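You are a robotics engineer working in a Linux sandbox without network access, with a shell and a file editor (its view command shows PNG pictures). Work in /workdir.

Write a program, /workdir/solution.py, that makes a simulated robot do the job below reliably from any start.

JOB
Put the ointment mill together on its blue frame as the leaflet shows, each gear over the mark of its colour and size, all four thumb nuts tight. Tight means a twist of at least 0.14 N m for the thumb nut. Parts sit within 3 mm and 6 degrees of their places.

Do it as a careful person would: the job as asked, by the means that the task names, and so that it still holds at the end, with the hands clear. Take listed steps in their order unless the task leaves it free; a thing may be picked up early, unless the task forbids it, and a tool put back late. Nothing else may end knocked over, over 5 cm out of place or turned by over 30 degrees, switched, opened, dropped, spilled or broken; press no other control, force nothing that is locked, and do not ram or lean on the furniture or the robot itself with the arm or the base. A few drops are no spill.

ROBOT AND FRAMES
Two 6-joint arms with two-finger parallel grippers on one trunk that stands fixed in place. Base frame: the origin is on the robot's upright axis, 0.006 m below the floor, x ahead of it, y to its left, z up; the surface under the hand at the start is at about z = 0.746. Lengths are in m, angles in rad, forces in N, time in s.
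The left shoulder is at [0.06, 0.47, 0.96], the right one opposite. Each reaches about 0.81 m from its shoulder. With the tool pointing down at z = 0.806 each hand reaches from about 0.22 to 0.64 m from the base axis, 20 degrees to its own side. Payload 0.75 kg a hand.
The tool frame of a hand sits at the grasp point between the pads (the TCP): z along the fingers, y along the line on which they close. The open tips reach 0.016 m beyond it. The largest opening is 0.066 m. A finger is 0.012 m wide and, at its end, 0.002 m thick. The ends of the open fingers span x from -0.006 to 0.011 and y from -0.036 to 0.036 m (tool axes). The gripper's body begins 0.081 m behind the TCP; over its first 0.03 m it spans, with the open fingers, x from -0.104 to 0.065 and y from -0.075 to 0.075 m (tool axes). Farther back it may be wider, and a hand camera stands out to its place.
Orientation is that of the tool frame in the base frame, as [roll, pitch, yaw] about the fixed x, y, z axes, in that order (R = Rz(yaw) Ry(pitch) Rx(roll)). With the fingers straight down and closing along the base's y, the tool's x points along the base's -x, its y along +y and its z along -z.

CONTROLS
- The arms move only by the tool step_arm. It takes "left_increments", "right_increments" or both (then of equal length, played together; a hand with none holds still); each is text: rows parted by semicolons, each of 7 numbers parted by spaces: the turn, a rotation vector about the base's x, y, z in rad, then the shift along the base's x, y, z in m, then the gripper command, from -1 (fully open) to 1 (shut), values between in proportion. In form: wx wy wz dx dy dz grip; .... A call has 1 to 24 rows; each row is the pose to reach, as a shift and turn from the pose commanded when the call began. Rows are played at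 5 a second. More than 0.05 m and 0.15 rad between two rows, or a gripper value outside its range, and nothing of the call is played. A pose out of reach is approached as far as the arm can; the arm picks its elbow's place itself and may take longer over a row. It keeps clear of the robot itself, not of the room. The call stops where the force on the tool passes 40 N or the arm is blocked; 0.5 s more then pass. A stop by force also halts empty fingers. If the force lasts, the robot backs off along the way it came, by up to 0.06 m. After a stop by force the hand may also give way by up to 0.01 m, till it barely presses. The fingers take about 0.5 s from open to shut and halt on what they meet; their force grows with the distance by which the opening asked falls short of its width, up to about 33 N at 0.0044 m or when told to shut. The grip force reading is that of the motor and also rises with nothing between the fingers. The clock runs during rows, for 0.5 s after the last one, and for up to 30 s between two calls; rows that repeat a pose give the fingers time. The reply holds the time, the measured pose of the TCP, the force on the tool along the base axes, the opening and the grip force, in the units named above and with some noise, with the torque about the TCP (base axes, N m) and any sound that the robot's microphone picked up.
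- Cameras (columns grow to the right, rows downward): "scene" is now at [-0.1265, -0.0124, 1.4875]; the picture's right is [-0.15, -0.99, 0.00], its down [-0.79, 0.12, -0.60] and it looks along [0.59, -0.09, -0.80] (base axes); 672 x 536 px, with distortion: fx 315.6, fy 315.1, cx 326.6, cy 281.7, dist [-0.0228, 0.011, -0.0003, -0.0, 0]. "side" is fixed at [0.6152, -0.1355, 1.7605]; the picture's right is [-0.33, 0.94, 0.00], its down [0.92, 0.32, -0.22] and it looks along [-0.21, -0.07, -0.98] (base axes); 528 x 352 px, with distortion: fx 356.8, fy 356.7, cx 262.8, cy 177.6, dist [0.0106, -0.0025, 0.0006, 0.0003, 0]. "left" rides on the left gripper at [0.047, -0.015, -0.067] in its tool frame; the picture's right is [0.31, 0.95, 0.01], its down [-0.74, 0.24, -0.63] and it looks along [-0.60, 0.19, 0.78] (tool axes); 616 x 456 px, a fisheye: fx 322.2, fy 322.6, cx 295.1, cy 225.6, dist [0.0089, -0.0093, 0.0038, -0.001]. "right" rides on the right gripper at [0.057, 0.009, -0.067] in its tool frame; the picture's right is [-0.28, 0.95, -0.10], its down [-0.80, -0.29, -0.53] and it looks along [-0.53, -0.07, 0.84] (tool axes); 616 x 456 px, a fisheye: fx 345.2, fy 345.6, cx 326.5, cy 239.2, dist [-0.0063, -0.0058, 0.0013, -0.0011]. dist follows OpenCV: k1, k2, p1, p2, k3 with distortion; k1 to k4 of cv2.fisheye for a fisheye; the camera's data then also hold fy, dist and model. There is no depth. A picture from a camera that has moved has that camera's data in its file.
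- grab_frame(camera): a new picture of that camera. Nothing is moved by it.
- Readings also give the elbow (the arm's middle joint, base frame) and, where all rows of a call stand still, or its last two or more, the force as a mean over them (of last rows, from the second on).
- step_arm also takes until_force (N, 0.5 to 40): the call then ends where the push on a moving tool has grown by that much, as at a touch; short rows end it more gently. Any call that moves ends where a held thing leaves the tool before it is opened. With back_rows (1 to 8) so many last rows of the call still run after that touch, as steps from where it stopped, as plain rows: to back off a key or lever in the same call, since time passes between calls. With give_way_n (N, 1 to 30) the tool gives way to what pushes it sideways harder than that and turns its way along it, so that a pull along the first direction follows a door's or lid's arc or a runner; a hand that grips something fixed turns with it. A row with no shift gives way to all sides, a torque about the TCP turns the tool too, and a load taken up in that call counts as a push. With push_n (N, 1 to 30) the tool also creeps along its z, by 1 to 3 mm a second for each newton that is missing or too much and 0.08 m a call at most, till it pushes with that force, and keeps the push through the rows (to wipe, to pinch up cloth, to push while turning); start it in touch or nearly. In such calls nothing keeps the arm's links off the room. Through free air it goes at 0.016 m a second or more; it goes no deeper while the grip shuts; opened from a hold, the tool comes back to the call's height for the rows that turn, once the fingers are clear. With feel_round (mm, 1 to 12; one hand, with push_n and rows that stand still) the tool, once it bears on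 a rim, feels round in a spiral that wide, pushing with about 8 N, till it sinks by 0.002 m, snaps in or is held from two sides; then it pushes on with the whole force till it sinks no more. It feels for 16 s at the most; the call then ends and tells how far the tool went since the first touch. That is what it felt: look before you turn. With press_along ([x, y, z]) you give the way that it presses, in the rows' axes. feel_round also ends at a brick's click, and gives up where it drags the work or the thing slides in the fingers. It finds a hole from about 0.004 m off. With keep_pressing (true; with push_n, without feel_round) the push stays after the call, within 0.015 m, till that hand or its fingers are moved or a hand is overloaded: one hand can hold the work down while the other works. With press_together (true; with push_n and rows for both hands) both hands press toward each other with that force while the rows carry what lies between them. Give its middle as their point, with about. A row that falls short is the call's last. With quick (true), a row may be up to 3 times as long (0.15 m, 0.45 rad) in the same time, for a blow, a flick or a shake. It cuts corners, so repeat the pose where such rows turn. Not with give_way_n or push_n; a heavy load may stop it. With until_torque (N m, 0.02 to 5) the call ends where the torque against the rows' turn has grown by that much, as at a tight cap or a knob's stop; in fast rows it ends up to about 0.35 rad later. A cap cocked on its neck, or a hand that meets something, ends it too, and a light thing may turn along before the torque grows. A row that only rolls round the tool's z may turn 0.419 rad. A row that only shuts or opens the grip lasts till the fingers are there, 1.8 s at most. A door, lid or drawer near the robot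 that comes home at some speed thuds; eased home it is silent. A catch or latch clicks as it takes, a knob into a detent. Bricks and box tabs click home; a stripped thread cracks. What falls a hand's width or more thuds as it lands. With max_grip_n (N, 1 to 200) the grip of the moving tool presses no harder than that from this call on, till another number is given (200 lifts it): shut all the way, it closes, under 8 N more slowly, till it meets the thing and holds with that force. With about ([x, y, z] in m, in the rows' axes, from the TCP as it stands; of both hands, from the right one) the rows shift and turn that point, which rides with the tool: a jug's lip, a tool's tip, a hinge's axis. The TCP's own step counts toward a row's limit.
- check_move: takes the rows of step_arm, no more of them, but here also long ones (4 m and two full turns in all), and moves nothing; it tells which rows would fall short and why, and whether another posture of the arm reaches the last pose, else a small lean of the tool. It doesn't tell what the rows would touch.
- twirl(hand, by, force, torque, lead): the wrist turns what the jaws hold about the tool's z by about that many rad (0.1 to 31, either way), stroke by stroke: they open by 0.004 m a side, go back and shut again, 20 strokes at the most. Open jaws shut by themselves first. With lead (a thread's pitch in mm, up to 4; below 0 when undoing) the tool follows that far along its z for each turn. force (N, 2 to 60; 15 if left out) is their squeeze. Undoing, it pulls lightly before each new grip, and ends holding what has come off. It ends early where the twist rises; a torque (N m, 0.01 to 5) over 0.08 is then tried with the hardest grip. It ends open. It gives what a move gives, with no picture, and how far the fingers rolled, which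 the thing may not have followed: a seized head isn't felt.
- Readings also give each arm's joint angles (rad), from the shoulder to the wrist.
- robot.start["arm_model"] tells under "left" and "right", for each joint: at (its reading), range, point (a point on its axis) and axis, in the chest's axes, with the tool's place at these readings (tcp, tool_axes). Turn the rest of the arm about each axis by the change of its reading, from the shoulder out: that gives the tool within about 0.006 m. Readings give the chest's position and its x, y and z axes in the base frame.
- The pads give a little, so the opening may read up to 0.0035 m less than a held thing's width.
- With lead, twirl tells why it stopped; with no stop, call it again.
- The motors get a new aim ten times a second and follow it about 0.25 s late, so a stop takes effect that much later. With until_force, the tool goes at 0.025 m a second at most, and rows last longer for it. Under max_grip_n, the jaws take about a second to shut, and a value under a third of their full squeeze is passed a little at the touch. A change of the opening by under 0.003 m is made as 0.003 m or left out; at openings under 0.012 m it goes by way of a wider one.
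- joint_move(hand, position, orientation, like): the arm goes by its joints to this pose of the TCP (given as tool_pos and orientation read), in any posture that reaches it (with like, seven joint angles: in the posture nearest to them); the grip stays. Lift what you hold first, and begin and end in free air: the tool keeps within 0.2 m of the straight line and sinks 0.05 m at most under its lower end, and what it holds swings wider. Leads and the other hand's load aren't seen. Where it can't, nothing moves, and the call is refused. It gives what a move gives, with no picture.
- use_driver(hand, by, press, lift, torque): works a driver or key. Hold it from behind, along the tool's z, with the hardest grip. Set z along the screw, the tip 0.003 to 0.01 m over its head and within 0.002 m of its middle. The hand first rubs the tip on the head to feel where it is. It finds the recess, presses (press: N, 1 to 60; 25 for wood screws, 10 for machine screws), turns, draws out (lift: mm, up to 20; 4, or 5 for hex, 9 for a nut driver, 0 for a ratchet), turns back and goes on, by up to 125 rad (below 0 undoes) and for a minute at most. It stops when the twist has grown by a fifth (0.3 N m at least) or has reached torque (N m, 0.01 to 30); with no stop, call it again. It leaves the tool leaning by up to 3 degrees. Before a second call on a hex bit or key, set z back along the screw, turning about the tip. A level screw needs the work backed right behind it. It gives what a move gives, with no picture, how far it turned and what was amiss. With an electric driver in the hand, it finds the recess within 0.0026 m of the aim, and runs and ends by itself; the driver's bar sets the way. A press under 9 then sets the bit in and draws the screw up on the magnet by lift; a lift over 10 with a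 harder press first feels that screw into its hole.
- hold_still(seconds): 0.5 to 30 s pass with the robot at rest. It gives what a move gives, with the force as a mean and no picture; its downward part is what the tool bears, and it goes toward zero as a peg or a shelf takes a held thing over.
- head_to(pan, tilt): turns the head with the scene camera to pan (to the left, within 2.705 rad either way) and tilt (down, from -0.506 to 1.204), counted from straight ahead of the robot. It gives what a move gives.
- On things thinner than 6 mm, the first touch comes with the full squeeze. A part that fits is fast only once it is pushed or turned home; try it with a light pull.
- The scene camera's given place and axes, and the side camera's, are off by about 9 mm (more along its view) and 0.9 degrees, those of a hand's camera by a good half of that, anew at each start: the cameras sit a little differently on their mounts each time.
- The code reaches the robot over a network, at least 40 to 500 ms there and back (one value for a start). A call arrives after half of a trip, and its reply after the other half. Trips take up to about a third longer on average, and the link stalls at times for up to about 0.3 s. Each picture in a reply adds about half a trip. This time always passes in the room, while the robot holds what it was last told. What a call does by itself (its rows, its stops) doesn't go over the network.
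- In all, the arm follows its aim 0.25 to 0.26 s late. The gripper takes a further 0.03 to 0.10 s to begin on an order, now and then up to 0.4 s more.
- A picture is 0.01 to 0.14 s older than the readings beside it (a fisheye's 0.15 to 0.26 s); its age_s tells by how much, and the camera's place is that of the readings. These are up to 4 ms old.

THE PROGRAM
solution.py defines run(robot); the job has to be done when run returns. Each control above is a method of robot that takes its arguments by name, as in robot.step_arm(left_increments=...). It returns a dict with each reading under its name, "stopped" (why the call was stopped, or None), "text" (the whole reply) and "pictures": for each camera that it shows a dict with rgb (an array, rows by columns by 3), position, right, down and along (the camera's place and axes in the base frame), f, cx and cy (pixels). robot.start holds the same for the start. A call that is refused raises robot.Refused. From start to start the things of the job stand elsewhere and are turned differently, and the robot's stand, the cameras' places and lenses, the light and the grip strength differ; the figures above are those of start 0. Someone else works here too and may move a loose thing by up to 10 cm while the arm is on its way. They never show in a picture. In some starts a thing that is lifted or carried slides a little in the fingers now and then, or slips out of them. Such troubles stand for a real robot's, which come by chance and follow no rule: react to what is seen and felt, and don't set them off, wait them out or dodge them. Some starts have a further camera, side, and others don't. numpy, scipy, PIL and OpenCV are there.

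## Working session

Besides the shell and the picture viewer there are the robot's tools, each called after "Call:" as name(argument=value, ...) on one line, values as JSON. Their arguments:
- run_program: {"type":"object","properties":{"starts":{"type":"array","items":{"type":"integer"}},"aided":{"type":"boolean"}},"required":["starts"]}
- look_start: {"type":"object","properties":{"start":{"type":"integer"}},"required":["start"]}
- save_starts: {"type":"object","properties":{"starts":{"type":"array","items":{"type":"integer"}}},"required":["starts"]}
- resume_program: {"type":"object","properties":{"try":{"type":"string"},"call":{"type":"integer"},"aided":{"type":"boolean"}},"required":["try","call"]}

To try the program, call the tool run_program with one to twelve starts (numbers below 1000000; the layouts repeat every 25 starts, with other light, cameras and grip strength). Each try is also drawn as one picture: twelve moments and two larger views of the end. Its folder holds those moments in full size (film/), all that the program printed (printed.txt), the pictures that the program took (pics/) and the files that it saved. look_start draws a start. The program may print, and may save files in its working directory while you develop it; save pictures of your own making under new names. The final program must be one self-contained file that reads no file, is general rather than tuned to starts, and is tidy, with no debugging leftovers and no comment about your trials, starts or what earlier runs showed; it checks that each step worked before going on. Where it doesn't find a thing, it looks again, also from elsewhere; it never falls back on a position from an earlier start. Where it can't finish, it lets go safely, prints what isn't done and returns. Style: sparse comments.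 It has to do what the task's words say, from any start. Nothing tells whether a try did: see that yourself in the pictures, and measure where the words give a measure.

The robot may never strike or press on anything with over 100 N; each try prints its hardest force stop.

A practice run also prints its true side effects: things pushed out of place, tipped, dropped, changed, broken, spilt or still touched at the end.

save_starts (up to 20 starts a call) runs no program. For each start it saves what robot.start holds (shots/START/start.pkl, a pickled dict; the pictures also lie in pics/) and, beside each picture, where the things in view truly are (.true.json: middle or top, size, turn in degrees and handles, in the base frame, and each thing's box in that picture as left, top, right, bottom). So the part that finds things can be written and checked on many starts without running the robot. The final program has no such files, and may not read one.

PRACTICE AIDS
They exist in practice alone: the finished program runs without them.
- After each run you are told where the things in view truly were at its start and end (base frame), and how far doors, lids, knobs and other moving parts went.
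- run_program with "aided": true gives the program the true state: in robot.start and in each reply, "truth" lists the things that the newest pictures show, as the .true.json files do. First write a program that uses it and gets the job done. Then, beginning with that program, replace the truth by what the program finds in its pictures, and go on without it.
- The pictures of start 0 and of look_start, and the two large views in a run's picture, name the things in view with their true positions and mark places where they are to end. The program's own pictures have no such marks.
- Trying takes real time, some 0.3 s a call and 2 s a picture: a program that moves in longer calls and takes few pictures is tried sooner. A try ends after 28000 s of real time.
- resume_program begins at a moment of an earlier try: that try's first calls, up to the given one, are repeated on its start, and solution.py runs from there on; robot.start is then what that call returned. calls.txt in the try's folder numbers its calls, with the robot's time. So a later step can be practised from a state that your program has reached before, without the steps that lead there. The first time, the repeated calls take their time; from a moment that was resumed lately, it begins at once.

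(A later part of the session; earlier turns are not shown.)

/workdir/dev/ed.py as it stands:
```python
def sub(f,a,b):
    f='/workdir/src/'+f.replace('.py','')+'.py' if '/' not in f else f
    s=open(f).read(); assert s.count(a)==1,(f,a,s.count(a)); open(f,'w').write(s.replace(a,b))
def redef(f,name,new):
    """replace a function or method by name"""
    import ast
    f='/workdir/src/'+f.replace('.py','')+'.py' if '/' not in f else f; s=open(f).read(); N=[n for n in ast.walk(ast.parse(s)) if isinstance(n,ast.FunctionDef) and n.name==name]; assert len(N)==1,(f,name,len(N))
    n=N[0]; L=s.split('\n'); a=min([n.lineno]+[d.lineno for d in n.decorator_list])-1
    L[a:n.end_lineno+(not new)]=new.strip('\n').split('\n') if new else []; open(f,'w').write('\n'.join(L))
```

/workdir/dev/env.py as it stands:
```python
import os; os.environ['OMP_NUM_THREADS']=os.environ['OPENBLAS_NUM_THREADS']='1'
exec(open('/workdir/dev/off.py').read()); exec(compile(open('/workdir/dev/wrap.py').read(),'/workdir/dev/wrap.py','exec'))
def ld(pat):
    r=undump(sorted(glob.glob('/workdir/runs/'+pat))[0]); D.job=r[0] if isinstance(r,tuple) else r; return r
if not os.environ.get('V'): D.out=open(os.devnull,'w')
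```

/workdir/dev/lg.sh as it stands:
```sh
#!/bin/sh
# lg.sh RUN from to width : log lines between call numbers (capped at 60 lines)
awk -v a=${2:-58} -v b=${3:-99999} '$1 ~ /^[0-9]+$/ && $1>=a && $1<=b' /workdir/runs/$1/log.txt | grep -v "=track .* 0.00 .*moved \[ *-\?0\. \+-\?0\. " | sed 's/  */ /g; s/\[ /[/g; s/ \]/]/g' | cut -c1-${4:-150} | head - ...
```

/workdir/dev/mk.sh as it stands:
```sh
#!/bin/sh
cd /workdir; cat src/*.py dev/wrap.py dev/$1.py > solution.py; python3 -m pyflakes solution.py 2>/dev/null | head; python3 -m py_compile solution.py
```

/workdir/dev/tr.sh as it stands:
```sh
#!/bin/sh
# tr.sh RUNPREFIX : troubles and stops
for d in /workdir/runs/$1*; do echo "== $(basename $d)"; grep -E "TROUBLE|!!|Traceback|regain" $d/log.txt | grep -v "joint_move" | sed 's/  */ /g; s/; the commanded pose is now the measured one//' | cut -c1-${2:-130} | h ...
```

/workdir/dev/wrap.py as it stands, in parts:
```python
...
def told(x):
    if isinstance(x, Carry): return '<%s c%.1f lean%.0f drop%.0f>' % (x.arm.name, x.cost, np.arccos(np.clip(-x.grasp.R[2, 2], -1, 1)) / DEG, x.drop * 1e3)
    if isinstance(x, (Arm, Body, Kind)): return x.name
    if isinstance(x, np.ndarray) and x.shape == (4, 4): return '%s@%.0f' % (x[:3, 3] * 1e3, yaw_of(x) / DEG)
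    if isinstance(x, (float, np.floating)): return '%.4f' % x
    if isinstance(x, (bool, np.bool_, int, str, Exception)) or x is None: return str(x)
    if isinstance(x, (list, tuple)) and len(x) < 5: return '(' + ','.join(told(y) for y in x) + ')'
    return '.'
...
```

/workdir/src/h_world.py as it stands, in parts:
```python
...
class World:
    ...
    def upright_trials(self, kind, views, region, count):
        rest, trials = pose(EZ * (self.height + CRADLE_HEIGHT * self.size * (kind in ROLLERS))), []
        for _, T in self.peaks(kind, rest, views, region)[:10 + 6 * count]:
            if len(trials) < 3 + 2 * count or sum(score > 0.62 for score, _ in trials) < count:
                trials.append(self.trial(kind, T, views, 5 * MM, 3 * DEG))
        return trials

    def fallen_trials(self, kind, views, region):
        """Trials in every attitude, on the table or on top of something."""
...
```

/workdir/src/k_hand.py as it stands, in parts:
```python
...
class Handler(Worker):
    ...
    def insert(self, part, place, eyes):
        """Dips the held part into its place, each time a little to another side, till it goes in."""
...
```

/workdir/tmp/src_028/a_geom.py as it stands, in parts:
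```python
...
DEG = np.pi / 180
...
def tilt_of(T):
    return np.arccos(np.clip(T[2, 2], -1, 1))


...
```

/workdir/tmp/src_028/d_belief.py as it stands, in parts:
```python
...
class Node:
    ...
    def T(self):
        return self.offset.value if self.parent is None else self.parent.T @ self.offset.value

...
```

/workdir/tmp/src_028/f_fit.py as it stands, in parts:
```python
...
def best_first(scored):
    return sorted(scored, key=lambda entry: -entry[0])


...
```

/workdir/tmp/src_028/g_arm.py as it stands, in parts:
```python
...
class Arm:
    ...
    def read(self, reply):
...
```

```bash
cd /workdir && cat src/i_plan.py
```

```text
# ---------------------------------------------------------------- planning

Carry = namedtuple("Carry", "cost arm grasp target drop")
BERTH, STAND_BERTH, LEVEL = 0.02, 0.008, 0.015
EASY_REACH, EASY_BEND, FAIR_BEND, HARD = 0.615, 0.95, 0.5, 2.4


def hand_solids(T, opening):
    return [Solid(FINGERS[side], T @ pose(EY * side * opening / 2)) for side in (-1, 1)] + [Solid(PALM, T)]


def arm_solids(arm, q, opening):
    return hand_solids(arm.pose_at(q), opening) + [Solid(LINK, links(arm.shoulder, q)[3])]


def outlook(arm, target, distance, azimuth, slant, roll):
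    """The pose of the hand at which its camera has the target just beside the fingertips."""
    R = rot(-EZ * arm.side * azimuth * DEG) @ rot(-EY * slant * DEG)
    eye = target + distance * R[:, 2]
    R = R @ rot(EZ * roll * DEG) @ rot(EY * 18 * DEG) @ DOWN
    return pose(eye - R @ arm.mount.value[:3, 3], R)


def thinned(items, count):
    return items[::(len(items) - 1) // count + 1] if items else []


def stations(a, b):
    return np.linspace(a, b, int(abs(b - a) @ (0.5, 0.4, 0.2, 0.2, 0.2, 0.1) / 0.025) + 2)


class Planner:
    """Chooses holds and ways that the arms can reach and that touch nothing."""

    def __init__(self, world, arms):
        self.world, self.arms, self.stand, self.failures = world, arms, Solid(STAND, np.eye(4)), []

    def hold(self, grasp):
        return pose(grasp.point * self.world.size - grasp.back, grasp.R)

    def opening(self, grasp, play=None):
        return min(WIDEST, grasp.width * self.world.size + (grasp.play if play is None else play))

    def free_space(self, solids, obstacles, enough):
        """The clearance from the obstacles, the robot's stand and the leaflet that leans back behind the work."""
        corners = np.vstack([solid.world(solid.shape.corners) for solid in solids])
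        rear = (self.world.rear + 0.35 * (corners[:, 2] - self.world.height) - corners[:, 0]).min()
        return min(rear, clearance(solids, obstacles + [self.stand], enough))

    def grip_space(self, arm, T, opening, obstacles):
        solids = arm_solids(arm, arm.solve(T), opening)
        above = min(solid.bottom + slack * MM for solid, slack in zip(solids, (2, 2, -4, -4))) - self.world.height
        if above < 0:
            return above
        return min(above, self.free_space(solids[:2], obstacles, 4 * MM),
                   self.free_space(solids[2:], obstacles, 8 * MM) - 4 * MM,
                   clearance(solids, [self.stand], STAND_BERTH + 4 * MM) - STAND_BERTH)

    def strain(self, arm, T):
        """A cost for working at a pose; infinite where it, or the air above it, is out of reach."""
        if norm(T[:3, 3] - WRIST * T[:3, 2] - arm.shoulder) > UPPER_ARM + FOREARM + 0.01:
            return np.inf
        q = arm.solve(T)
        if arm.room(q) < 0.03 or (q[2] < 0.45 and arm.room(arm.solve(shifted(T, EZ * 0.04))) < 0.01):
            return np.inf
        tight = np.maximum(0, [(0.8 - q[2]) / 0.25, (0.5 - q[4]) / 0.25, (q[1] - 1.25) / 0.12])
        failed = sum(np.exp(-norm(gap(T, F) / np.repeat([0.1, 0.4], 3)) ** 2) for by, F in self.failures if by is arm)
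        return tight @ tight + 0.2 * q[3] ** 2 + 0.03 * q[5] ** 2 + 1.5 * (1 + T[2, 2]) + 1.5 * failed

    def carries(self, part, start, targets, arms, holds):
        """All reachable ways to take the part from `start` to one of the targets, the easiest first."""
        turns, found, known = part.kind.symmetries, [], {}
        for arm, grasp in itertools.product(arms, holds):
            hold = self.hold(grasp)
            cost = grasp.cost + self.strain(arm, start @ hold)
            for (i, target), turn in itertools.product(enumerate(targets), turns if np.isfinite(cost) else ()):
                key = (arm.name, i, *np.rint(turn @ hold * 999.9).flat)
                if key not in known:
                    known[key] = self.strain(arm, target @ turn @ hold)
                if np.isfinite(known[key]):
                    found.append(Carry(cost + known[key], arm, grasp, target @ turn, 0.0))
        return sorted(found, key=lambda carry: carry.cost)

    def best_carry(self, part, targets, arms=None, holds=None):
        start, obstacles, best, known = part.T, self.world.solids(part), None, {}

        def space(arm, T, opening, own=None):
            key = (arm.name, opening, *np.rint(T * 999.9).flat)
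            if key not in known:
                known[key] = self.grip_space(arm, T, opening, obstacles)
                if own is not None and clearance(hand_solids(T, opening), [own], MM) < 0.6 * MM:
                    known[key] = -1.0
            return known[key]

        for carry in self.carries(part, start, targets, arms or self.arms, part.kind.grasps if holds is None else holds):
            if best and carry.cost >= best.cost:
                break
            hold = self.hold(carry.grasp)
            taking = space(carry.arm, start @ hold, self.opening(carry.grasp), part.solid(start))
            # The rollers nearly touch, so the fingers may have to let one slide the last bit down its slots.
            for drop in np.arange(0, 15 if part.kind in ROLLERS else 1, 2) * MM if taking > 0.5 * MM else ():
                leaving = space(carry.arm, shifted(carry.target, EZ * drop) @ hold, self.opening(carry.grasp, 3 * MM))
                leaving += 2 * MM * (part.kind in ROLLERS)
                cost = carry.cost + drop / (5 * MM) + sum(max(0, 4 - s / MM) ** 2 / 4 for s in (taking, leaving))
                if leaving > 0.5 * MM and (not best or cost < best.cost):
                    best = carry._replace(cost=cost, drop=drop)
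        return best

    @staticmethod
    def swept(arm, q):
        solids = arm_solids(arm, q, max(arm.grip, arm.opening))
        return solids + [arm.load.solid(arm.pose_at(q) @ arm.load.offset.value)] if arm.load else solids

    def in_air(self, solids, obstacles):
        lowest = min(solid.bottom for solid in solids)
        return lowest > self.world.height + BERTH and self.free_space(solids, obstacles, BERTH) >= BERTH

    def ascent(self, arm, T, obstacles):
        """Postures at each level above a pose. A stretched arm draws in as it rises, where it has room to."""
        way = [arm.solve(T)]
        for level in range(1, 21):
            above = shifted(arm.pose_at(way[-1]), EZ * LEVEL)
            way.append(arm.solve(above))
            if level > 1 and way[-1][2] < EASY_BEND:
                drawn = arm.solve(above, min(EASY_BEND, way[-2][2] + 0.05))
                if self.free_space(self.swept(arm, drawn), obstacles, 0.01) >= 0.01:
                    way[-1] = drawn
        return way

    def route(self, arm, goal):
        """Postures that lead up, over whatever stands between, and down to just above the goal."""
        obstacles, ends = self.world.solids(arm.load), (arm.hand.T, goal)
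        up, down = (self.ascent(arm, T, obstacles) for T in ends)
        for height in min(T[2, 3] for T in ends) + np.arange(20) * LEVEL:
            i, j = (int(np.ceil(max(0, height - T[2, 3]) / LEVEL)) for T in ends)
            if all(self.in_air(self.swept(arm, q), obstacles) for q in stations(up[i], down[j])):
                break
        way = [(arm.pose_at(q), q[2]) for q in up[i:0:-2][::-1] + down[j:j + 1] + down[j:0:-2] + down[:1] * 2]
        return [arm.solve(shifted(T, EZ * arm.sag(T)), np.clip(bend, LOWEST[2], EASY_BEND)) for T, bend in way]

    def meets(self, arm, route, obstacles, berth):
        return any(clearance(self.swept(arm, q), obstacles, berth) < berth
                   for a, b in zip(route, route[1:]) for q in stations(a, b)[:0:-2])

    def crosses(self, arm, route, berth=0.04):
        """Whether a route meets the other arm, or ends between that and its parking place."""
        other = arm.other
        return (self.meets(arm, route, self.swept(other, other.q), berth)
                or self.meets(other, [other.q, other.solve(other.parking)], self.swept(arm, route[-1]), berth))

    def outlooks(self, arm, target, distances, slants, rolls=(0,)):
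        """Poses in free air and in easy reach from which the hand's camera faces the target."""
        obstacles = self.world.solids()
        for angles in itertools.product(distances, range(-30, 136, 15), slants, rolls):
            T = outlook(arm, target, *angles)
            q = arm.solve(T)
            if (arm.room(q) > 0.2 and abs(q[3]) < 1.4
                    and self.in_air(arm_solids(arm, arm.solve(shifted(T, -EZ * 0.01)), WIDEST), obstacles)):
                yield T

    def tour(self, arm, target, count):
        """Outlooks on the target from high up, in postures as unlike as can be."""
        poses = [T for T in self.outlooks(arm, target, (0.27, 0.35), (15, 30, 42, 54), (-50, 0, 50))
                 if T[2, 3] > self.world.height + 0.185 and T[0, 3] < max(target[0], 0.35)]
        if not poses:
            return []
        postures = np.array([arm.solve(T) for T in poses])
        chosen = [np.argmin(norm(postures - np.median(postures, 0)))]
        while len(chosen) < min(count, len(poses)):
            chosen.append(np.argmax(norm(postures[:, None] - postures[chosen]).min(1)))
        for i in range(1, len(chosen)):
            chosen[i:] = sorted(chosen[i:], key=lambda k: norm(postures[k] - postures[chosen[i - 1]]))
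        return [poses[i] for i in chosen]

    def vantage(self, arm, part, poses):
        """Where this hand best watches a part that the other hand takes through these poses."""
        fixed = self.world.solids(part) + [body.solid() for body in arm.other.bodies() + [arm.rig.stand]]
        subjects = [part.solid(T) for T in poses]
        target, options = np.mean([solid.middle for solid in subjects], 0), []
        for T in self.outlooks(arm, target, (0.17, 0.21, 0.26, 0.32), (35, 50, 65), (-40, 0, 40)):
            view = arm.view.moved(T @ arm.mount.value)
            apart = norm(np.cross(unit(target - view.eye), unit(target - (arm.other.hand.T @ arm.other.mount.value)[:3, 3])))
            options.append(((0.5 + apart) / np.sqrt(norm(target - view.eye)) - 0.1 * norm(arm.solve(T) - arm.q), T, view))
        best, best_pose = 0.0, None
        for worth, T, view in sorted(options, key=lambda option: -option[0]):
            if worth > best and not self.crosses(arm, [arm.solve(arm.parking), arm.solve(T)], 0.06):
                hiding = fixed + hand_solids(T, WIDEST)[:2]
                worth *= np.mean([view.sees(view.edges(s, framed=False)[0][::3], hiding).mean() for s in subjects]) ** 0.7
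                if worth > best:
                    best, best_pose = worth, T
        return best_pose

    def free_spots(self, part, attitude, yaws, keep_out=()):
        """Poses on the bare table, or for a roller in the cradle, that are clear of all else and of `keep_out`."""
        world = self.world
        if part.kind in ROLLERS:
            solids = [part.solid(T @ pose(R=attitude)) for slot in world.slots for T in (slot.T, slot.T @ FLIP)]
            return [s.T for s in solids if clearance([s], world.solids(part, world.cradle), 2 * MM) >= 2 * MM]
        obstacles, rest = world.solids(part) + list(keep_out), world.rest(part.kind, attitude)
        places = itertools.product(np.arange(0.22, 0.56, 0.02), np.arange(*world.sides, 0.02))
        solids = [part.solid(flat_pose(x, y, 0, yaw) @ rest) for (x, y), yaw in zip(places, itertools.cycle(yaws))]
        return [s.T for s in solids if self.free_space([s], obstacles, 0.028) >= 0.028 and world.is_bare(s)]

    def ferry(self, part, keep_out, **limits):
        """A carry that sets the part down nearby, well clear of the last of the solids in `keep_out`."""
        def cost(T):
            near = norm(gap(T, part.T) * (1, 1, 0, 0, 0, 0.05))
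            return near - 3 * part.solid(T).clearance(keep_out[-1], 0.07) + 3 * max(0, T[0, 3] - 0.48)

        spots = sorted(self.free_spots(part, np.eye(3), [yaw_of(part.T)], keep_out), key=cost)
        return next(filter(None, (self.best_carry(part, [T], **limits) for T in thinned(spots[:120], 60))), None)

    def relay(self, part, target, limit):
        """A carry that sets the part down, as upright as can be, where it can be taken anew on its way to the target."""
        takes = [grasp for grasp in part.holds if self.best_carry(part, [part.T], holds=[grasp])]
        stops, options = [], []
        for attitude in part.kind.attitudes:
            if options or not takes or tilt_of(attitude) > tilt_of(part.T) + 20 * DEG:
                break
            goals, enough = stops[:] or [target], len(stops) + 10
            rights_itself = tilt_of(attitude) < 46 * DEG
            for T in thinned(self.free_spots(part, attitude, np.arange(21) * 16 / 21 * np.pi), 70):
                first = self.best_carry(part, [T], holds=takes)
                with part.supposed(T @ pose(R=attitude.T) if rights_itself else T):
                    second = (first or len(stops) < enough) and self.best_carry(part, goals, holds=part.holds)
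                if second and second.cost < limit:
                    stops += [T] * (len(stops) < enough)
                    if first and first.cost < limit:
                        options.append(first._replace(cost=first.cost + second.cost))
        return min(options, key=lambda carry: carry.cost, default=None)

    def work_strain(self, frame, margin):
        """How hard the nuts and the guards are to get at with the frame at this pose, or by the margin farther off."""
        world, frame = self.world, shifted(frame, EX * margin)
        studs = [world.seat_pose(seat, frame)[:3, 3] + EZ * 0.02 for kind, seat in STEPS if kind is NUT]
        total = sum(min(self.strain(arm, pose(stud, DOWN)) for arm in self.arms) for stud in studs)
        for guard in world.loose(GUARD)[:1]:
            arm = self.arms[int(guard.T[1, 3] < 0)]
            seats = [world.seat_pose(seat, frame) for kind, seat in STEPS if kind is GUARD]
            far = shifted(min(seats, key=lambda T: arm.side * T[1, 3]), -EY * arm.side * margin)
            total += min(8, *(2 * self.strain(arm, far @ self.hold(grasp)) for grasp in GUARD.grasps))
        return total

    def blockers(self, body, track):
        """What is in the way of a body that slides along a track, and the cost of clearing it."""
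        start, swept = body.solid(), [body.solid(T) for T in track]
        found = [other for other in self.world.bodies if body not in (other, other.parent)
                 and clearance([other.solid()], swept, 0.02) < min(0.02, other.solid().clearance(start, 0.025) - 3 * MM)]
        movable = [part for part in found if part in self.world.loose(*KIT) and part.kind not in ROLLERS]
        return movable, sum(1.5 if part.kind in (NUT, POT) else 3 for part in movable) + 30 * (len(found) - len(movable))

    def frame_track(self):
        """Poses through which to slide the frame to where both hands can work on it, and what is in the way."""
        frame, options = self.world.frame, []
        for x, y, yaw in itertools.product((0.305, 0.32, 0.34), np.arange(-0.13, 0.05, 0.01), (-90, -84)):
            spot = flat_pose(x, y, frame.T[2, 3], yaw * DEG)
            cost = ((y + 0.03) / 0.04) ** 2 + (x - 0.31) / 0.025
            cost += sum(self.work_strain(spot @ flat_pose(0, 0, 0, lag * DEG), 0.016) / 2 for lag in (0, -90 - yaw))
            if np.isfinite(cost) and self.free_space([frame.solid(spot)], [], 0.015) >= 0.015:
                for share in (0.5, 0.1):
                    bend = nudged(frame.T, gap(spot, frame.T) * (0.5, share, 0, 0, 0, share))
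                    options.append((cost + 0.5 - share, line(frame.T, bend, 0.022) + line(bend, spot, 0.022)))
        best = (np.inf, None, None)
        for cost, track in sorted(options, key=lambda option: option[0]):
            if cost < best[0]:
                blockers, effort = self.blockers(frame, track)
                best = min(best, (cost + effort, track, blockers), key=lambda option: option[0])
        return best[1:]

    def stud_holds(self, track):
        """A hold for each hand, and as much of the track as they can follow."""
        def follows(arm, grasp):
            postures = (arm.solve(T @ self.hold(grasp)) for T in track[::-2])
            return grasp.point[0] * arm.side < 0 and all(q[4] > 0.35 and arm.room(q) > 0.03 for q in postures)

        while track:
            carries = [self.best_carry(self.world.frame, track[-1:], [arm], [g for g in FRAME.grasps if follows(arm, g)])
                       for arm in self.arms]
            if all(carries):
                return carries, track
            track = track[:len(track) * 2 // 3]
        raise Trouble("the frame is out of reach")

    def roller_reach(self, cradle):
        """How far the farthest roller is from a shoulder with the cradle at this pose."""
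        with self.world.cradle.supposed(cradle):
            return max(min(norm(roller.T[:2, 3] - arm.shoulder[:2]) for arm in self.arms)
                       for roller in self.world.cradled)

    def cradle_track(self, reach, keep_out):
        """Poses through which to draw the cradle till all its rollers are within that reach, and what is in the way."""
        cradle, options = self.world.cradle, []
        for aside in np.array([0.02, 0.04, 0, 0.06]) * np.sign(cradle.T[1, 3]):
            spots = [shifted(cradle.T, (-nearer, aside, 0)) for nearer in np.arange(abs(aside), 0.3, 0.005)]
            spot = next((T for T in spots if self.roller_reach(T) < reach), spots[-1])
            track = line(cradle.T, spot, 0.025)
            blockers, effort = self.blockers(cradle, track)
            options.append((effort - 200 * clearance([cradle.solid(spot)], keep_out, 0.025), track, blockers))
        return min(options, key=lambda option: option[0])[1:]
```

```bash
cd /workdir && python3 - <<'E'
import sys; sys.path.insert(0,'/workdir/dev')
from ed import sub
sub('h_world','abs(self.T[2, 2]) > 0.95','not self.toppled')
E
grep -n "=find thumb nut" runs/028_start211/log.txt | cut -c1-140 | head -12; cat > tmp/t.py <<'E'
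exec(open('/workdir/dev/env.py').read())
for pat in sys.argv[1:]:
    job,a,k=ld(pat+'_find.pkl'); w=job.world; kind,views,reg=a[:3]; t=time.time()
    print(pat,kind.name,len(views),reg.tolist(),a[3:])
    print('  up',*['%.2f %s t%.0f'%(s,told(T),tilt_of(T)/DEG) for s,T in best_first(w.upright_trials(kind,views,reg,1))[:3]])
    print('  fa',*['%.2f %s t%.0f'%(s,told(T),tilt_of(T)/DEG) for s,T in best_first(w.fallen_trials(kind,views,reg))[:3]],round(time.time()-t))
E
python3 tmp/t.py 028_start211/st/0745 028_start211/st/0792
```

```text
88:  58    97  =find thumb nut [443.1 103.4 732.3]@-0 [329.1 128.7 732.3]@-0 [414.8 171.3 732.3]@-0 [389.5 215.3 732.3]@-0
2118: 745  1015    =find thumb nut
2180: 764  1055    =find thumb nut
2240: 774  1091   =find thumb nut
2297: 792  1127   =find thumb nut [ 591.8 -337.6  732.3]@-0
2400: 850  1225    =find thumb nut
2459: 868  1264    =find thumb nut
2515: 878  1297   =find thumb nut
2574: 896  1338   =find thumb nut
2998:1039  1570   =find thumb nut
3057:1057  1609   =find thumb nut
3120:1071  1650    =find thumb nut [566.9  59.9 732.2]@0 [614.1 -55.  745.8]@-72
028_start211/st/0745 thumb nut 3 [[0.284208272581508, 0.5642082725815081], [-0.3366273502982931, -0.05662735029829308]] (1, True)
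  up 0.56 [ 412.7 -150.6  748.2]@90 t180 0.40 [ 378.5 -318.3  748.2]@90 t180 0.37 [ 581.8 -336.4  732.4]@0 t0
  fa 0.54 [ 402.2 -106.9  768.9]@1 t92 0.42 [ 572.4 -334.6  771.3]@172 t177 0.41 [ 572.4 -334.6  771.3]@-15 t177 11
028_start211/st/0792 thumb nut 6 [[0.284208272581508, 0.5642082725815081], [-0.3366273502982931, -0.05662735029829308]] (1, True)
  up 0.70 [ 596.4 -338.7  748.2]@-90 t180 0.55 [ 413.  -138.3  748.2]@180 t180 0.54 [ 412.8 -167.4  748.2]@90 t180
  fa 0.29 [ 564.9 -330.8  770.1]@167 t168 -0.04 [ 569.7 -336.5  749.9]@138 t45 -0.04 [ 557.1 -328.2  757.1]@-26 t90 17
```

```bash
cd /workdir && grep -n "130.3\|6\.3\|3\.7" dev/fake.py | head -5; (timeout 500 python3 dev/fake.py "[0,203]" 2>&1 | tail -8 | cut -c1-200); dev/mk.sh s1; rm -rf tmp/src_029; cp -r src tmp/src_029; df -h /workdir | tail -1
```

```text
0 [6, 6] [ 305. -120.  746.]@-90 ['pot'] [305.4 -89.7 746. ]@-90 [-62.2  19.8] gap 30 [] sim 917 cpu 56
203 [6, 6] [305.  -30.  737.4]@-90 ['pot'] [306.2 -31.9 737.4]@-91 [-94.5  61. ] gap 45 [] sim 1000 cpu 54
/dev/vda        252G   14G   68G  17% /
```

Call:
run_program(starts=[218,219,220,221,222,223,224,225], aided=false)

```text
start 218: the program ran to its end; ended at 1765 s after 1230 calls; force stops 0; side effects: none; picture: runs/029_start218/film.png
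truly, at the start (base frame, m): mill frame middle [0.506, -0.061, 0.802], turned -84.0 degrees; drive roller middle [0.629, 0.16, 0.776], turned -103.0 degrees; feed roller middle [0.515, 0.193, 0.776], turned -103.0 degrees; outlet roller middle [0.569, 0.166, 0.778], turned -103.0 degrees; clamp bar middle [0.597, -0.192, 0.748], turned -71.0 degrees; gear guard middle [0.572, -0.306, 0.796], turned -84.0 degrees; clamp bar middle [0.58, -0.255, 0.748], turned -88.0 degrees; gear guard middle [0.647, -0.364, 0.796], turned 97.0 degrees; hopper middle [0.352, -0.345, 0.758], turned -105.0 degrees; outlet chute middle [0.324, -0.169, 0.773], turned -6.0 degrees; catch pot middle [0.417, 0.111, 0.753], turned -68.0 degrees; thumb nut middle [0.317, 0.238, 0.745], turned 164.0 degrees; thumb nut middle [0.445, 0.259, 0.745], turned -161.0 degrees; thumb nut middle [0.298, 0.049, 0.745], turned -160.0 degrees; thumb nut middle [0.367, 0.16, 0.745], turned 156.0 degrees; dermis block middle [0.442, -0.67, 0.757], turned -38.0 degrees
truly, at the end (base frame, m): mill frame middle [0.306, -0.088, 0.802], turned -89.0 degrees; drive roller middle [0.335, -0.089, 0.82], turned -89.0 degrees; feed roller middle [0.371, -0.08, 0.819], turned -89.0 degrees; outlet roller middle [0.301, -0.097, 0.822], turned -89.0 degrees; clamp bar middle [0.337, -0.147, 0.855], turned -89.0 degrees; gear guard middle [0.334, -0.005, 0.807], turned 91.0 degrees; clamp bar middle [0.334, -0.029, 0.855], turned -89.0 degrees; gear guard middle [0.337, -0.171, 0.807], turned -89.0 degrees; hopper middle [0.353, -0.088, 0.859], turned -89.0 degrees; outlet chute middle [0.259, -0.089, 0.784], turned -91.0 degrees; catch pot middle [0.222, -0.091, 0.765], turned 164.0 degrees; thumb nut middle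 [0.403, -0.145, 0.864], turned 171.0 degrees; thumb nut middle [0.271, -0.148, 0.864], turned -130.0 degrees; thumb nut middle [0.4, -0.027, 0.864], turned 104.0 degrees; thumb nut middle [0.268, -0.03, 0.864], turned 22.0 degrees; epidermis block middle [0.459, -0.424, 0.746], turned -144.0 degrees
The mill is together and its four thumb nuts are tight.
calls 1230 wall 2525 cpu 216 MB 508

start 219: the program ran to its end; ended at 1666 s after 1211 calls; force stops 0; side effects: none; picture: runs/029_start219/film.png
truly, at the start (base frame, m): mill frame middle [0.491, -0.111, 0.803], turned -87.0 degrees; drive roller middle [0.641, 0.099, 0.777], turned -101.0 degrees; feed roller middle [0.522, 0.13, 0.776], turned -101.0 degrees; outlet roller middle [0.579, 0.104, 0.779], turned -101.0 degrees; clamp bar middle [0.599, -0.272, 0.747], turned -100.0 degrees; gear guard middle [0.613, -0.371, 0.797], turned -94.0 degrees; clamp bar middle [0.562, -0.329, 0.747], turned -90.0 degrees; gear guard middle [0.601, -0.448, 0.797], turned 74.0 degrees; hopper middle [0.415, -0.386, 0.758], turned -111.0 degrees; outlet chute middle [0.381, -0.286, 0.773], turned 8.0 degrees; catch pot middle [0.291, -0.086, 0.753], turned -90.0 degrees; thumb nut middle [0.343, 0.078, 0.745], turned 132.0 degrees; thumb nut middle [0.386, 0.194, 0.745], turned 160.0 degrees; thumb nut middle [0.294, 0.129, 0.745], turned 159.0 degrees; thumb nut middle [0.439, 0.058, 0.745], turned -167.0 degrees; roller cradle middle [0.581, 0.111, 0.751], turned -101.0 degrees
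truly, at the end (base frame, m): mill frame middle [0.309, -0.095, 0.803], turned -90.0 degrees; drive roller middle [0.34, -0.095, 0.822], turned -90.0 degrees; feed roller middle [0.377, -0.088, 0.822], turned -90.0 degrees; outlet roller middle [0.303, -0.103, 0.824], turned -90.0 degrees; clamp bar middle [0.341, -0.156, 0.859], turned -90.0 degrees; gear guard middle [0.341, -0.181, 0.809], turned -90.0 degrees; clamp bar middle [0.34, -0.032, 0.859], turned -90.0 degrees; gear guard middle [0.34, -0.008, 0.809], turned 90.0 degrees; hopper middle [0.359, -0.094, 0.863], turned -90.0 degrees; outlet chute middle [0.261, -0.094, 0.785], turned -90.0 degrees; catch pot middle [0.223, -0.094, 0.765], turned 41.0 degrees; thumb nut middle [0.408, -0.033, 0.869], turned 34.0 degrees; thumb nut middle [0.271, -0.157, 0.869], turned -145.0 degrees; thumb nut middle [0.409, -0.156, 0.869], turned 32.0 degrees; thumb nut middle [0.271, -0.033, 0.869], turned 131.0 degrees; epidermis block middle [0.416, -0.506, 0.746], turned -82.0 degrees
The mill is together and its four thumb nuts are tight.
calls 1211 wall 2435 cpu 212 MB 529

start 220: the program ran to its end; ended at 2157 s after 1442 calls; force stops 0; side effects: none; picture: runs/029_start220/film.png
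truly, at the start (base frame, m): mill frame middle [0.524, -0.063, 0.804], turned -86.0 degrees; drive roller middle [0.661, 0.157, 0.778], turned -82.0 degrees; feed roller middle [0.543, 0.147, 0.778], turned -82.0 degrees; outlet roller middle [0.603, 0.141, 0.78], turned -82.0 degrees; clamp bar middle [0.585, -0.23, 0.75], turned -79.0 degrees; gear guard middle [0.584, -0.351, 0.798], turned -77.0 degrees; clamp bar middle [0.586, -0.281, 0.75], turned -67.0 degrees; gear guard middle [0.639, -0.392, 0.798], turned 92.0 degrees; hopper middle [0.316, -0.203, 0.76], turned -73.0 degrees; outlet chute middle [0.455, -0.222, 0.775], turned -13.0 degrees; catch pot middle [0.33, 0.017, 0.756], turned -85.0 degrees; thumb nut middle [0.357, 0.194, 0.748], turned -178.0 degrees; thumb nut middle [0.444, 0.227, 0.748], turned -163.0 degrees; thumb nut middle [0.337, 0.091, 0.748], turned -168.0 degrees; thumb nut middle [0.421, 0.139, 0.748], turned 172.0 degrees; roller cradle middle [0.602, 0.148, 0.754], turned -82.0 degrees
truly, at the end (base frame, m): mill frame middle [0.303, -0.047, 0.804], turned -88.0 degrees; drive roller middle [0.332, -0.048, 0.822], turned -88.0 degrees; feed roller middle [0.367, -0.039, 0.822], turned -88.0 degrees; outlet roller middle [0.297, -0.054, 0.824], turned -88.0 degrees; clamp bar middle [0.335, -0.105, 0.857], turned -88.0 degrees; gear guard middle [0.335, -0.129, 0.809], turned -88.0 degrees; clamp bar middle [0.331, 0.013, 0.857], turned -88.0 degrees; gear guard middle [0.33, 0.036, 0.809], turned 92.0 degrees; hopper middle [0.351, -0.046, 0.861], turned 92.0 degrees; outlet chute middle [0.257, -0.048, 0.787], turned -88.0 degrees; catch pot middle [0.22, -0.05, 0.767], turned 127.0 degrees; thumb nut middle [0.396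, 0.014, 0.867], turned 171.0 degrees; thumb nut middle [0.265, 0.011, 0.867], turned -168.0 degrees; thumb nut middle [0.268, -0.107, 0.867], turned -138.0 degrees; thumb nut middle [0.4, -0.104, 0.867], turned -114.0 degrees; epidermis block middle [0.424, -0.442, 0.749], turned -111.0 degrees
The mill is together and its four thumb nuts are tight.
calls 1442 wall 3046 cpu 260 MB 500

start 221: the program ran to its end; ended at 1705 s after 1142 calls; force stops 0; side effects: none; picture: runs/029_start221/film.png
truly, at the start (base frame, m): mill frame middle [0.488, -0.035, 0.803], turned -96.0 degrees; drive roller middle [0.609, 0.159, 0.778], turned -97.0 degrees; feed roller middle [0.494, 0.18, 0.777], turned -97.0 degrees; outlet roller middle [0.55, 0.159, 0.779], turned -97.0 degrees; clamp bar middle [0.528, -0.198, 0.75], turned -75.0 degrees; gear guard middle [0.569, -0.288, 0.797], turned -84.0 degrees; clamp bar middle [0.536, -0.25, 0.75], turned -81.0 degrees; gear guard middle [0.509, -0.354, 0.797], turned 106.0 degrees; hopper middle [0.377, -0.279, 0.76], turned -88.0 degrees; outlet chute middle [0.303, -0.048, 0.774], turned 21.0 degrees; catch pot middle [0.318, 0.061, 0.755], turned -106.0 degrees; thumb nut middle [0.347, 0.245, 0.747], turned 144.0 degrees; thumb nut middle [0.351, 0.195, 0.747], turned 170.0 degrees; thumb nut middle [0.305, 0.176, 0.747], turned 162.0 degrees; thumb nut middle [0.408, 0.155, 0.747], turned -174.0 degrees; roller cradle middle [0.551, 0.166, 0.754], turned -97.0 degrees
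truly, at the end (base frame, m): mill frame middle [0.304, -0.036, 0.803], turned -91.0 degrees; drive roller middle [0.334, -0.037, 0.821], turned -91.0 degrees; feed roller middle [0.369, -0.029, 0.821], turned -91.0 degrees; outlet roller middle [0.299, -0.042, 0.823], turned -90.0 degrees; clamp bar middle [0.335, 0.023, 0.856], turned -91.0 degrees; gear guard middle [0.333, -0.118, 0.808], turned -91.0 degrees; clamp bar middle [0.333, -0.094, 0.856], turned -91.0 degrees; gear guard middle [0.335, 0.046, 0.808], turned 89.0 degrees; hopper middle [0.352, -0.036, 0.86], turned 89.0 degrees; outlet chute middle [0.258, -0.035, 0.786], turned -91.0 degrees; catch pot middle [0.223, -0.035, 0.766], turned 144.0 degrees; thumb nut middle [0.398, -0.096, 0.865], turned -91.0 degrees; thumb nut middle [0.268, -0.094, 0.865], turned 46.0 degrees; thumb nut middle [0.269, 0.023, 0.865], turned 104.0 degrees; thumb nut middle [0.4, 0.021, 0.865], turned 116.0 degrees; epidermis block middle [0.361, -0.421, 0.748], turned -51.0 degrees
The mill is together and its four thumb nuts are tight.
calls 1142 wall 2515 cpu 251 MB 496

start 222: the program ran to its end; ended at 1842 s after 1184 calls; force stops 0; side effects: none; picture: runs/029_start222/film.png
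truly, at the start (base frame, m): mill frame middle [0.471, -0.08, 0.809], turned -90.0 degrees; drive roller middle [0.65, 0.142, 0.784], turned -101.0 degrees; feed roller middle [0.537, 0.171, 0.784], turned -101.0 degrees; outlet roller middle [0.591, 0.146, 0.786], turned -101.0 degrees; clamp bar middle [0.59, -0.246, 0.757], turned -83.0 degrees; gear guard middle [0.556, -0.365, 0.803], turned -92.0 degrees; clamp bar middle [0.552, -0.309, 0.757], turned -91.0 degrees; gear guard middle [0.587, -0.415, 0.803], turned 79.0 degrees; hopper middle [0.387, -0.363, 0.766], turned -118.0 degrees; outlet chute middle [0.411, -0.24, 0.781], turned -17.0 degrees; catch pot middle [0.386, 0.079, 0.762], turned -90.0 degrees; thumb nut middle [0.349, 0.198, 0.754], turned 157.0 degrees; thumb nut middle [0.436, 0.218, 0.754], turned 169.0 degrees; thumb nut middle [0.44, 0.121, 0.754], turned -161.0 degrees; thumb nut middle [0.401, 0.184, 0.754], turned 158.0 degrees; epidermis block middle [0.382, -0.492, 0.757], turned -127.0 degrees
truly, at the end (base frame, m): mill frame middle [0.304, -0.089, 0.809], turned -91.0 degrees; drive roller middle [0.333, -0.091, 0.827], turned -91.0 degrees; feed roller middle [0.368, -0.083, 0.827], turned -91.0 degrees; outlet roller middle [0.299, -0.097, 0.829], turned -91.0 degrees; clamp bar middle [0.332, -0.147, 0.861], turned -91.0 degrees; gear guard middle [0.332, -0.17, 0.814], turned -91.0 degrees; clamp bar middle [0.334, -0.032, 0.861], turned -91.0 degrees; gear guard middle [0.335, -0.009, 0.814], turned 89.0 degrees; hopper middle [0.35, -0.09, 0.865], turned -91.0 degrees; outlet chute middle [0.259, -0.088, 0.792], turned -91.0 degrees; catch pot middle [0.223, -0.087, 0.773], turned 119.0 degrees; thumb nut middle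 [0.27, -0.031, 0.87], turned -63.0 degrees; thumb nut middle [0.268, -0.146, 0.87], turned 57.0 degrees; thumb nut middle [0.397, -0.148, 0.87], turned 64.0 degrees; thumb nut middle [0.398, -0.033, 0.87], turned -51.0 degrees; epidermis block middle [0.382, -0.492, 0.757], turned -127.0 degrees
The mill is together and its four thumb nuts are tight.
calls 1184 wall 2611 cpu 215 MB 518

start 223: the program ran to its end; ended at 1554 s after 1145 calls; force stops 0; side effects: none; picture: runs/029_start223/film.png
truly, at the start (base frame, m): mill frame middle [0.528, 0.018, 0.796], turned -97.0 degrees; drive roller middle [0.655, 0.234, 0.77], turned -96.0 degrees; feed roller middle [0.54, 0.252, 0.77], turned -95.0 degrees; outlet roller middle [0.597, 0.233, 0.772], turned -95.0 degrees; clamp bar middle [0.581, -0.139, 0.742], turned -99.0 degrees; gear guard middle [0.621, -0.243, 0.789], turned -105.0 degrees; clamp bar middle [0.59, -0.189, 0.742], turned -103.0 degrees; gear guard middle [0.571, -0.32, 0.789], turned 76.0 degrees; hopper middle [0.307, -0.224, 0.752], turned -96.0 degrees; outlet chute middle [0.416, -0.13, 0.767], turned -11.0 degrees; catch pot middle [0.375, 0.066, 0.748], turned -97.0 degrees; thumb nut middle [0.459, 0.193, 0.74], turned 173.0 degrees; thumb nut middle [0.375, 0.198, 0.74], turned 151.0 degrees; thumb nut middle [0.331, 0.156, 0.74], turned 166.0 degrees; thumb nut middle [0.486, 0.261, 0.74], turned -135.0 degrees; roller cradle middle [0.597, 0.24, 0.746], turned -95.0 degrees
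truly, at the end (base frame, m): mill frame middle [0.327, 0.003, 0.796], turned -85.0 degrees; drive roller middle [0.356, 0.004, 0.813], turned -85.0 degrees; feed roller middle [0.39, 0.015, 0.813], turned -86.0 degrees; outlet roller middle [0.322, -0.006, 0.815], turned -85.0 degrees; clamp bar middle [0.352, 0.064, 0.848], turned -85.0 degrees; gear guard middle [0.362, -0.076, 0.801], turned -85.0 degrees; clamp bar middle [0.361, -0.052, 0.848], turned -85.0 degrees; gear guard middle [0.35, 0.086, 0.801], turned 95.0 degrees; hopper middle [0.374, 0.008, 0.852], turned -85.0 degrees; outlet chute middle [0.281, -0.001, 0.778], turned -86.0 degrees; catch pot middle [0.245, -0.005, 0.759], turned 133.0 degrees; thumb nut middle [0.425, -0.048, 0.857], turned 49.0 degrees; thumb nut middle [0.296, -0.058, 0.857], turned -45.0 degrees; thumb nut middle [0.287, 0.058, 0.857], turned -104.0 degrees; thumb nut middle [0.416, 0.068, 0.857], turned 44.0 degrees; fat block middle [0.413, -0.474, 0.748], turned -89.0 degrees
The mill is together and its four thumb nuts are tight.
calls 1145 wall 2308 cpu 232 MB 495

start 224: the program ran to its end; ended at 345 s after 161 calls; force stops 0; side effects: none; picture: runs/029_start224/film.png
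truly, at the start (base frame, m): mill frame middle [0.52, -0.096, 0.794], turned -95.0 degrees; drive roller middle [0.687, 0.115, 0.768], turned -94.0 degrees; feed roller middle [0.569, 0.13, 0.768], turned -94.0 degrees; outlet roller middle [0.628, 0.112, 0.77], turned -94.0 degrees; clamp bar middle [0.582, -0.271, 0.74], turned -98.0 degrees; gear guard middle [0.527, -0.373, 0.788], turned -94.0 degrees; clamp bar middle [0.481, -0.32, 0.74], turned -79.0 degrees; gear guard middle [0.614, -0.421, 0.788], turned 107.0 degrees; hopper middle [0.323, -0.264, 0.75], turned -63.0 degrees; outlet chute middle [0.332, -0.123, 0.765], turned -12.0 degrees; catch pot middle [0.326, 0.025, 0.745], turned -107.0 degrees; thumb nut middle [0.408, 0.1, 0.738], turned -169.0 degrees; thumb nut middle [0.348, 0.169, 0.738], turned -160.0 degrees; thumb nut middle [0.32, 0.09, 0.738], turned 145.0 degrees; thumb nut middle [0.448, 0.116, 0.738], turned 162.0 degrees; epidermis block middle [0.383, -0.496, 0.739], turned -56.0 degrees
truly, at the end (base frame, m): mill frame middle [0.52, -0.096, 0.794], turned -95.0 degrees; drive roller middle [0.596, 0.166, 0.768], turned -95.0 degrees; feed roller middle [0.477, 0.187, 0.768], turned -95.0 degrees; outlet roller middle [0.536, 0.165, 0.77], turned -95.0 degrees; clamp bar middle [0.582, -0.271, 0.74], turned -98.0 degrees; gear guard middle [0.527, -0.373, 0.788], turned -94.0 degrees; clamp bar middle [0.481, -0.32, 0.74], turned -79.0 degrees; gear guard middle [0.614, -0.421, 0.788], turned 107.0 degrees; hopper middle [0.323, -0.264, 0.75], turned -63.0 degrees; outlet chute middle [0.35, -0.042, 0.748], turned 47.0 degrees; catch pot middle [0.278, 0.137, 0.745], turned -106.0 degrees; thumb nut middle [0.408, 0.1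, 0.738], turned -169.0 degrees; thumb nut middle [0.348, 0.169, 0.738], turned -160.0 degrees; thumb nut middle [0.32, 0.09, 0.738], turned 145.0 degrees; thumb nut middle [0.379, 0.218, 0.738], turned 159.0 degrees; epidermis block middle [0.383, -0.496, 0.739], turned -56.0 degrees
Giving up: there is no way to move the chute.
Not done: fit the drive roller, fit the feed roller, fit the outlet roller, fit the pot, fit the chute, fit the guard, fit the guard, fit the clamp bar, fit the clamp bar, fit the thumb nut, fit the thumb nut, fit the thumb nut, fit the thumb nut, fit the hopper.
calls 161 wall 686 cpu 167 MB 515

start 225: the program ran to its end; ended at 1782 s after 1211 calls; force stops 1, the hardest at 40 N; side effects: none; picture: runs/029_start225/film.png
truly, at the start (base frame, m): mill frame middle [0.499, -0.168, 0.81], turned -109.0 degrees; drive roller middle [0.61, 0.077, 0.784], turned -94.0 degrees; feed roller middle [0.492, 0.092, 0.783], turned -94.0 degrees; outlet roller middle [0.55, 0.073, 0.786], turned -94.0 degrees; clamp bar middle [0.595, -0.354, 0.756], turned -94.0 degrees; gear guard middle [0.57, -0.433, 0.803], turned -94.0 degrees; clamp bar middle [0.544, -0.392, 0.756], turned -91.0 degrees; gear guard middle [0.525, -0.488, 0.803], turned 89.0 degrees; hopper middle [0.319, -0.372, 0.766], turned -107.0 degrees; outlet chute middle [0.413, -0.332, 0.78], turned -3.0 degrees; catch pot middle [0.305, -0.049, 0.761], turned -65.0 degrees; thumb nut middle [0.312, 0.009, 0.753], turned -159.0 degrees; thumb nut middle [0.425, 0.017, 0.753], turned 169.0 degrees; thumb nut middle [0.334, 0.055, 0.753], turned -168.0 degrees; thumb nut middle [0.421, 0.107, 0.753], turned -163.0 degrees; epidermis block middle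 [0.416, -0.554, 0.755], turned -43.0 degrees
truly, at the end (base frame, m): mill frame middle [0.301, -0.089, 0.81], turned -93.0 degrees; drive roller middle [0.331, -0.092, 0.828], turned -93.0 degrees; feed roller middle [0.366, -0.085, 0.827], turned -94.0 degrees; outlet roller middle [0.295, -0.097, 0.83], turned -93.0 degrees; clamp bar middle [0.327, -0.149, 0.863], turned -93.0 degrees; gear guard middle [0.326, -0.173, 0.815], turned -93.0 degrees; clamp bar middle [0.334, -0.031, 0.863], turned -93.0 degrees; gear guard middle [0.336, -0.008, 0.815], turned 87.0 degrees; hopper middle [0.349, -0.091, 0.867], turned -93.0 degrees; outlet chute middle [0.254, -0.086, 0.792], turned -92.0 degrees; catch pot middle [0.218, -0.085, 0.772], turned 160.0 degrees; thumb nut middle [0.393, -0.154, 0.872], turned 6.0 degrees; thumb nut middle [0.261, -0.146, 0.872], turned -151.0 degrees; thumb nut middle [0.4, -0.036, 0.872], turned -164.0 degrees; thumb nut middle [0.268, -0.028, 0.872], turned -142.0 degrees; epidermis block middle [0.416, -0.554, 0.755], turned -43.0 degrees
The mill is together and its four thumb nuts are tight.
calls 1211 wall 2517 cpu 217 MB 503
```

```bash
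cd /workdir; dev/tr.sh 029 170 50; dev/lg.sh 029_start224 128 165 170 2000 | grep -v "=track [a-z ]* 0.00" | awk '{k=$1; c[k]++; if (c[k]<=7) print}' | head -70
```

```text
== 029_start218
== 029_start219
== 029_start220
 117 226 TROUBLE sight the hopper is not where it was
 119 230 regain hopper
== 029_start221
 65 148 TROUBLE sight the chute is not where it was
 66 150 regain chute
== 029_start222
== 029_start223
== 029_start224
 118 225 TROUBLE sight the chute is not where it was
 119 228 regain chute
 159 312 TROUBLE put_aside there is no way to move the chute
 159 312 TROUBLE put_aside there is no way to move the chute
 159 312 TROUBLE put_aside there is no way to move the chute
 159 312 TROUBLE put_aside there is no way to move the chute
 159 312 TROUBLE put_aside there is no way to move the chute
 159 312 TROUBLE put_aside there is no way to move the chute
== 029_start225
 280 437 !! step_arm stopped in row 6 (left hand): the force on the tool passed its limit at 40 N (the readings are from after the stop)
 128 244 =track chute 0.31 ['0.27/506', 'p0.85'] moved [0.1 0.8 -0.3 -0. 0. -0.6] 
 128 244 =track chute 0.79 ['0.70/579', 'p1.00'] moved [-0. -0.3 0.3 -0. -0.1 5.] 
 128 244 =track chute 0.77 ['0.69/576', 'p1.00'] moved [1.5 16.1 -9.9 -0.1 0.2 -1.8] 
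 128 244 =track chute 0.34 ['0.30/556', 'p0.88'] moved [-1.9 -3.4 2. -0.4 2.7 5.5] 
 128 244 =track chute 0.74 ['0.67/576', 'p1.00'] moved [16.1 30.7 -9.2 -0.2 0.4 -1.7] 
 128 244 =track chute 0.34 ['0.31/569', 'p0.88'] moved [3.1 4.1 0.9 2.8 -12.2 1.6] 
 128 244 =track chute 0.34 ['0.30/456', 'p0.88'] moved [0.5 3.6 1.4 4.6 -0. -0.1] 
 129 276 =travel left [330.8 20.2 813.2]@180 [-3.3 4.1 4. 0.9 0.4 -0.6]
 131 278 =track pot 0.88 ['0.93/110', 'p1.00'] moved [0.4 0.5 0.7 -0.1 -0. -0.] 
 132 280 =settle True 1 [1.4 0.4 0.9 0.2 0.2 0.3] b [3 -18 -13 -2 4 -5] q3 1.05
 134 281 =track pot 0.88 ['0.93/109', 'p1.00'] moved [-0.1 0.2 0.3 -0. -0. -0.] 
 138 286 =settle True 4 [1.1 0. -0. 0.5 0.3 0.1] b [-1 -18 -12 -2 1 -2] q3 1.05
 139 287 =settle False 1 [0.5 -0.4 0.9 0.6 0.5 0.1] b [-2 -18 -11 -2 0 -1] q3 1.05
 140 288 =settle True 1 [0.3 -0.6 1.1 0.6 0.5 0.1] b [-1 -17 -11 -2 0 0] q3 1.05
 140 288 =settle True 0 [0.3 -0.6 1.1 0.6 0.5 0.1] b [-1 -17 -11 -2 0 0] q3 1.05
 141 290 =set_grip left 0.00 46.30
 144 293 =track pot 0.78 ['0.82/114'] moved [0.7 0.3 0.2 0. -0.1 -0.1] 
 144 293 set_down pot [280. 136.5 733.2]@0
 145 296 =travel left [282.3 132.7 783.7]@-39 [-1.2 -0.2 7.6 0.2 0. -0.1]
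 147 298 =track pot 0.74 ['0.77/114'] moved [0.1 0.1 -0.1 0. -0. -0.] 
 148 299 =settle True 1 [-0.3 -0.2 0.1 0.3 -0.1 0.1] b [2 -15 -4 -3 0 2] q3 1.68
 154 306 =sink 6 [0.7 -1.4 1.1 0.1 -0.1 -0.2] Fz 13.30
 154 306 release pot . [280.7 135.2 733.2]@-0
 156 309 =set_grip left 62.66 62.40
 159 312 =track pot 0.89 ['0.94/105', 'p1.00'] moved [0.1 0.1 1. -0.1 -0.1 -0.] 
 159 312 =best_carry chute None
 159 312 =best_carry chute None
 159 312 =best_carry chute None
 159 312 =best_carry chute None
 159 312 =best_carry chute None
 159 312 =best_carry chute None
 160 341 =travel left [330. 450. 1060.]@0 [1.6 -0.5 -0.3 0. 0.9 0.]
 161 345 =travel right [330. -450. 1060.]@0 [-2.2 1.1 0.2 0.2 0.8 0.3]
```

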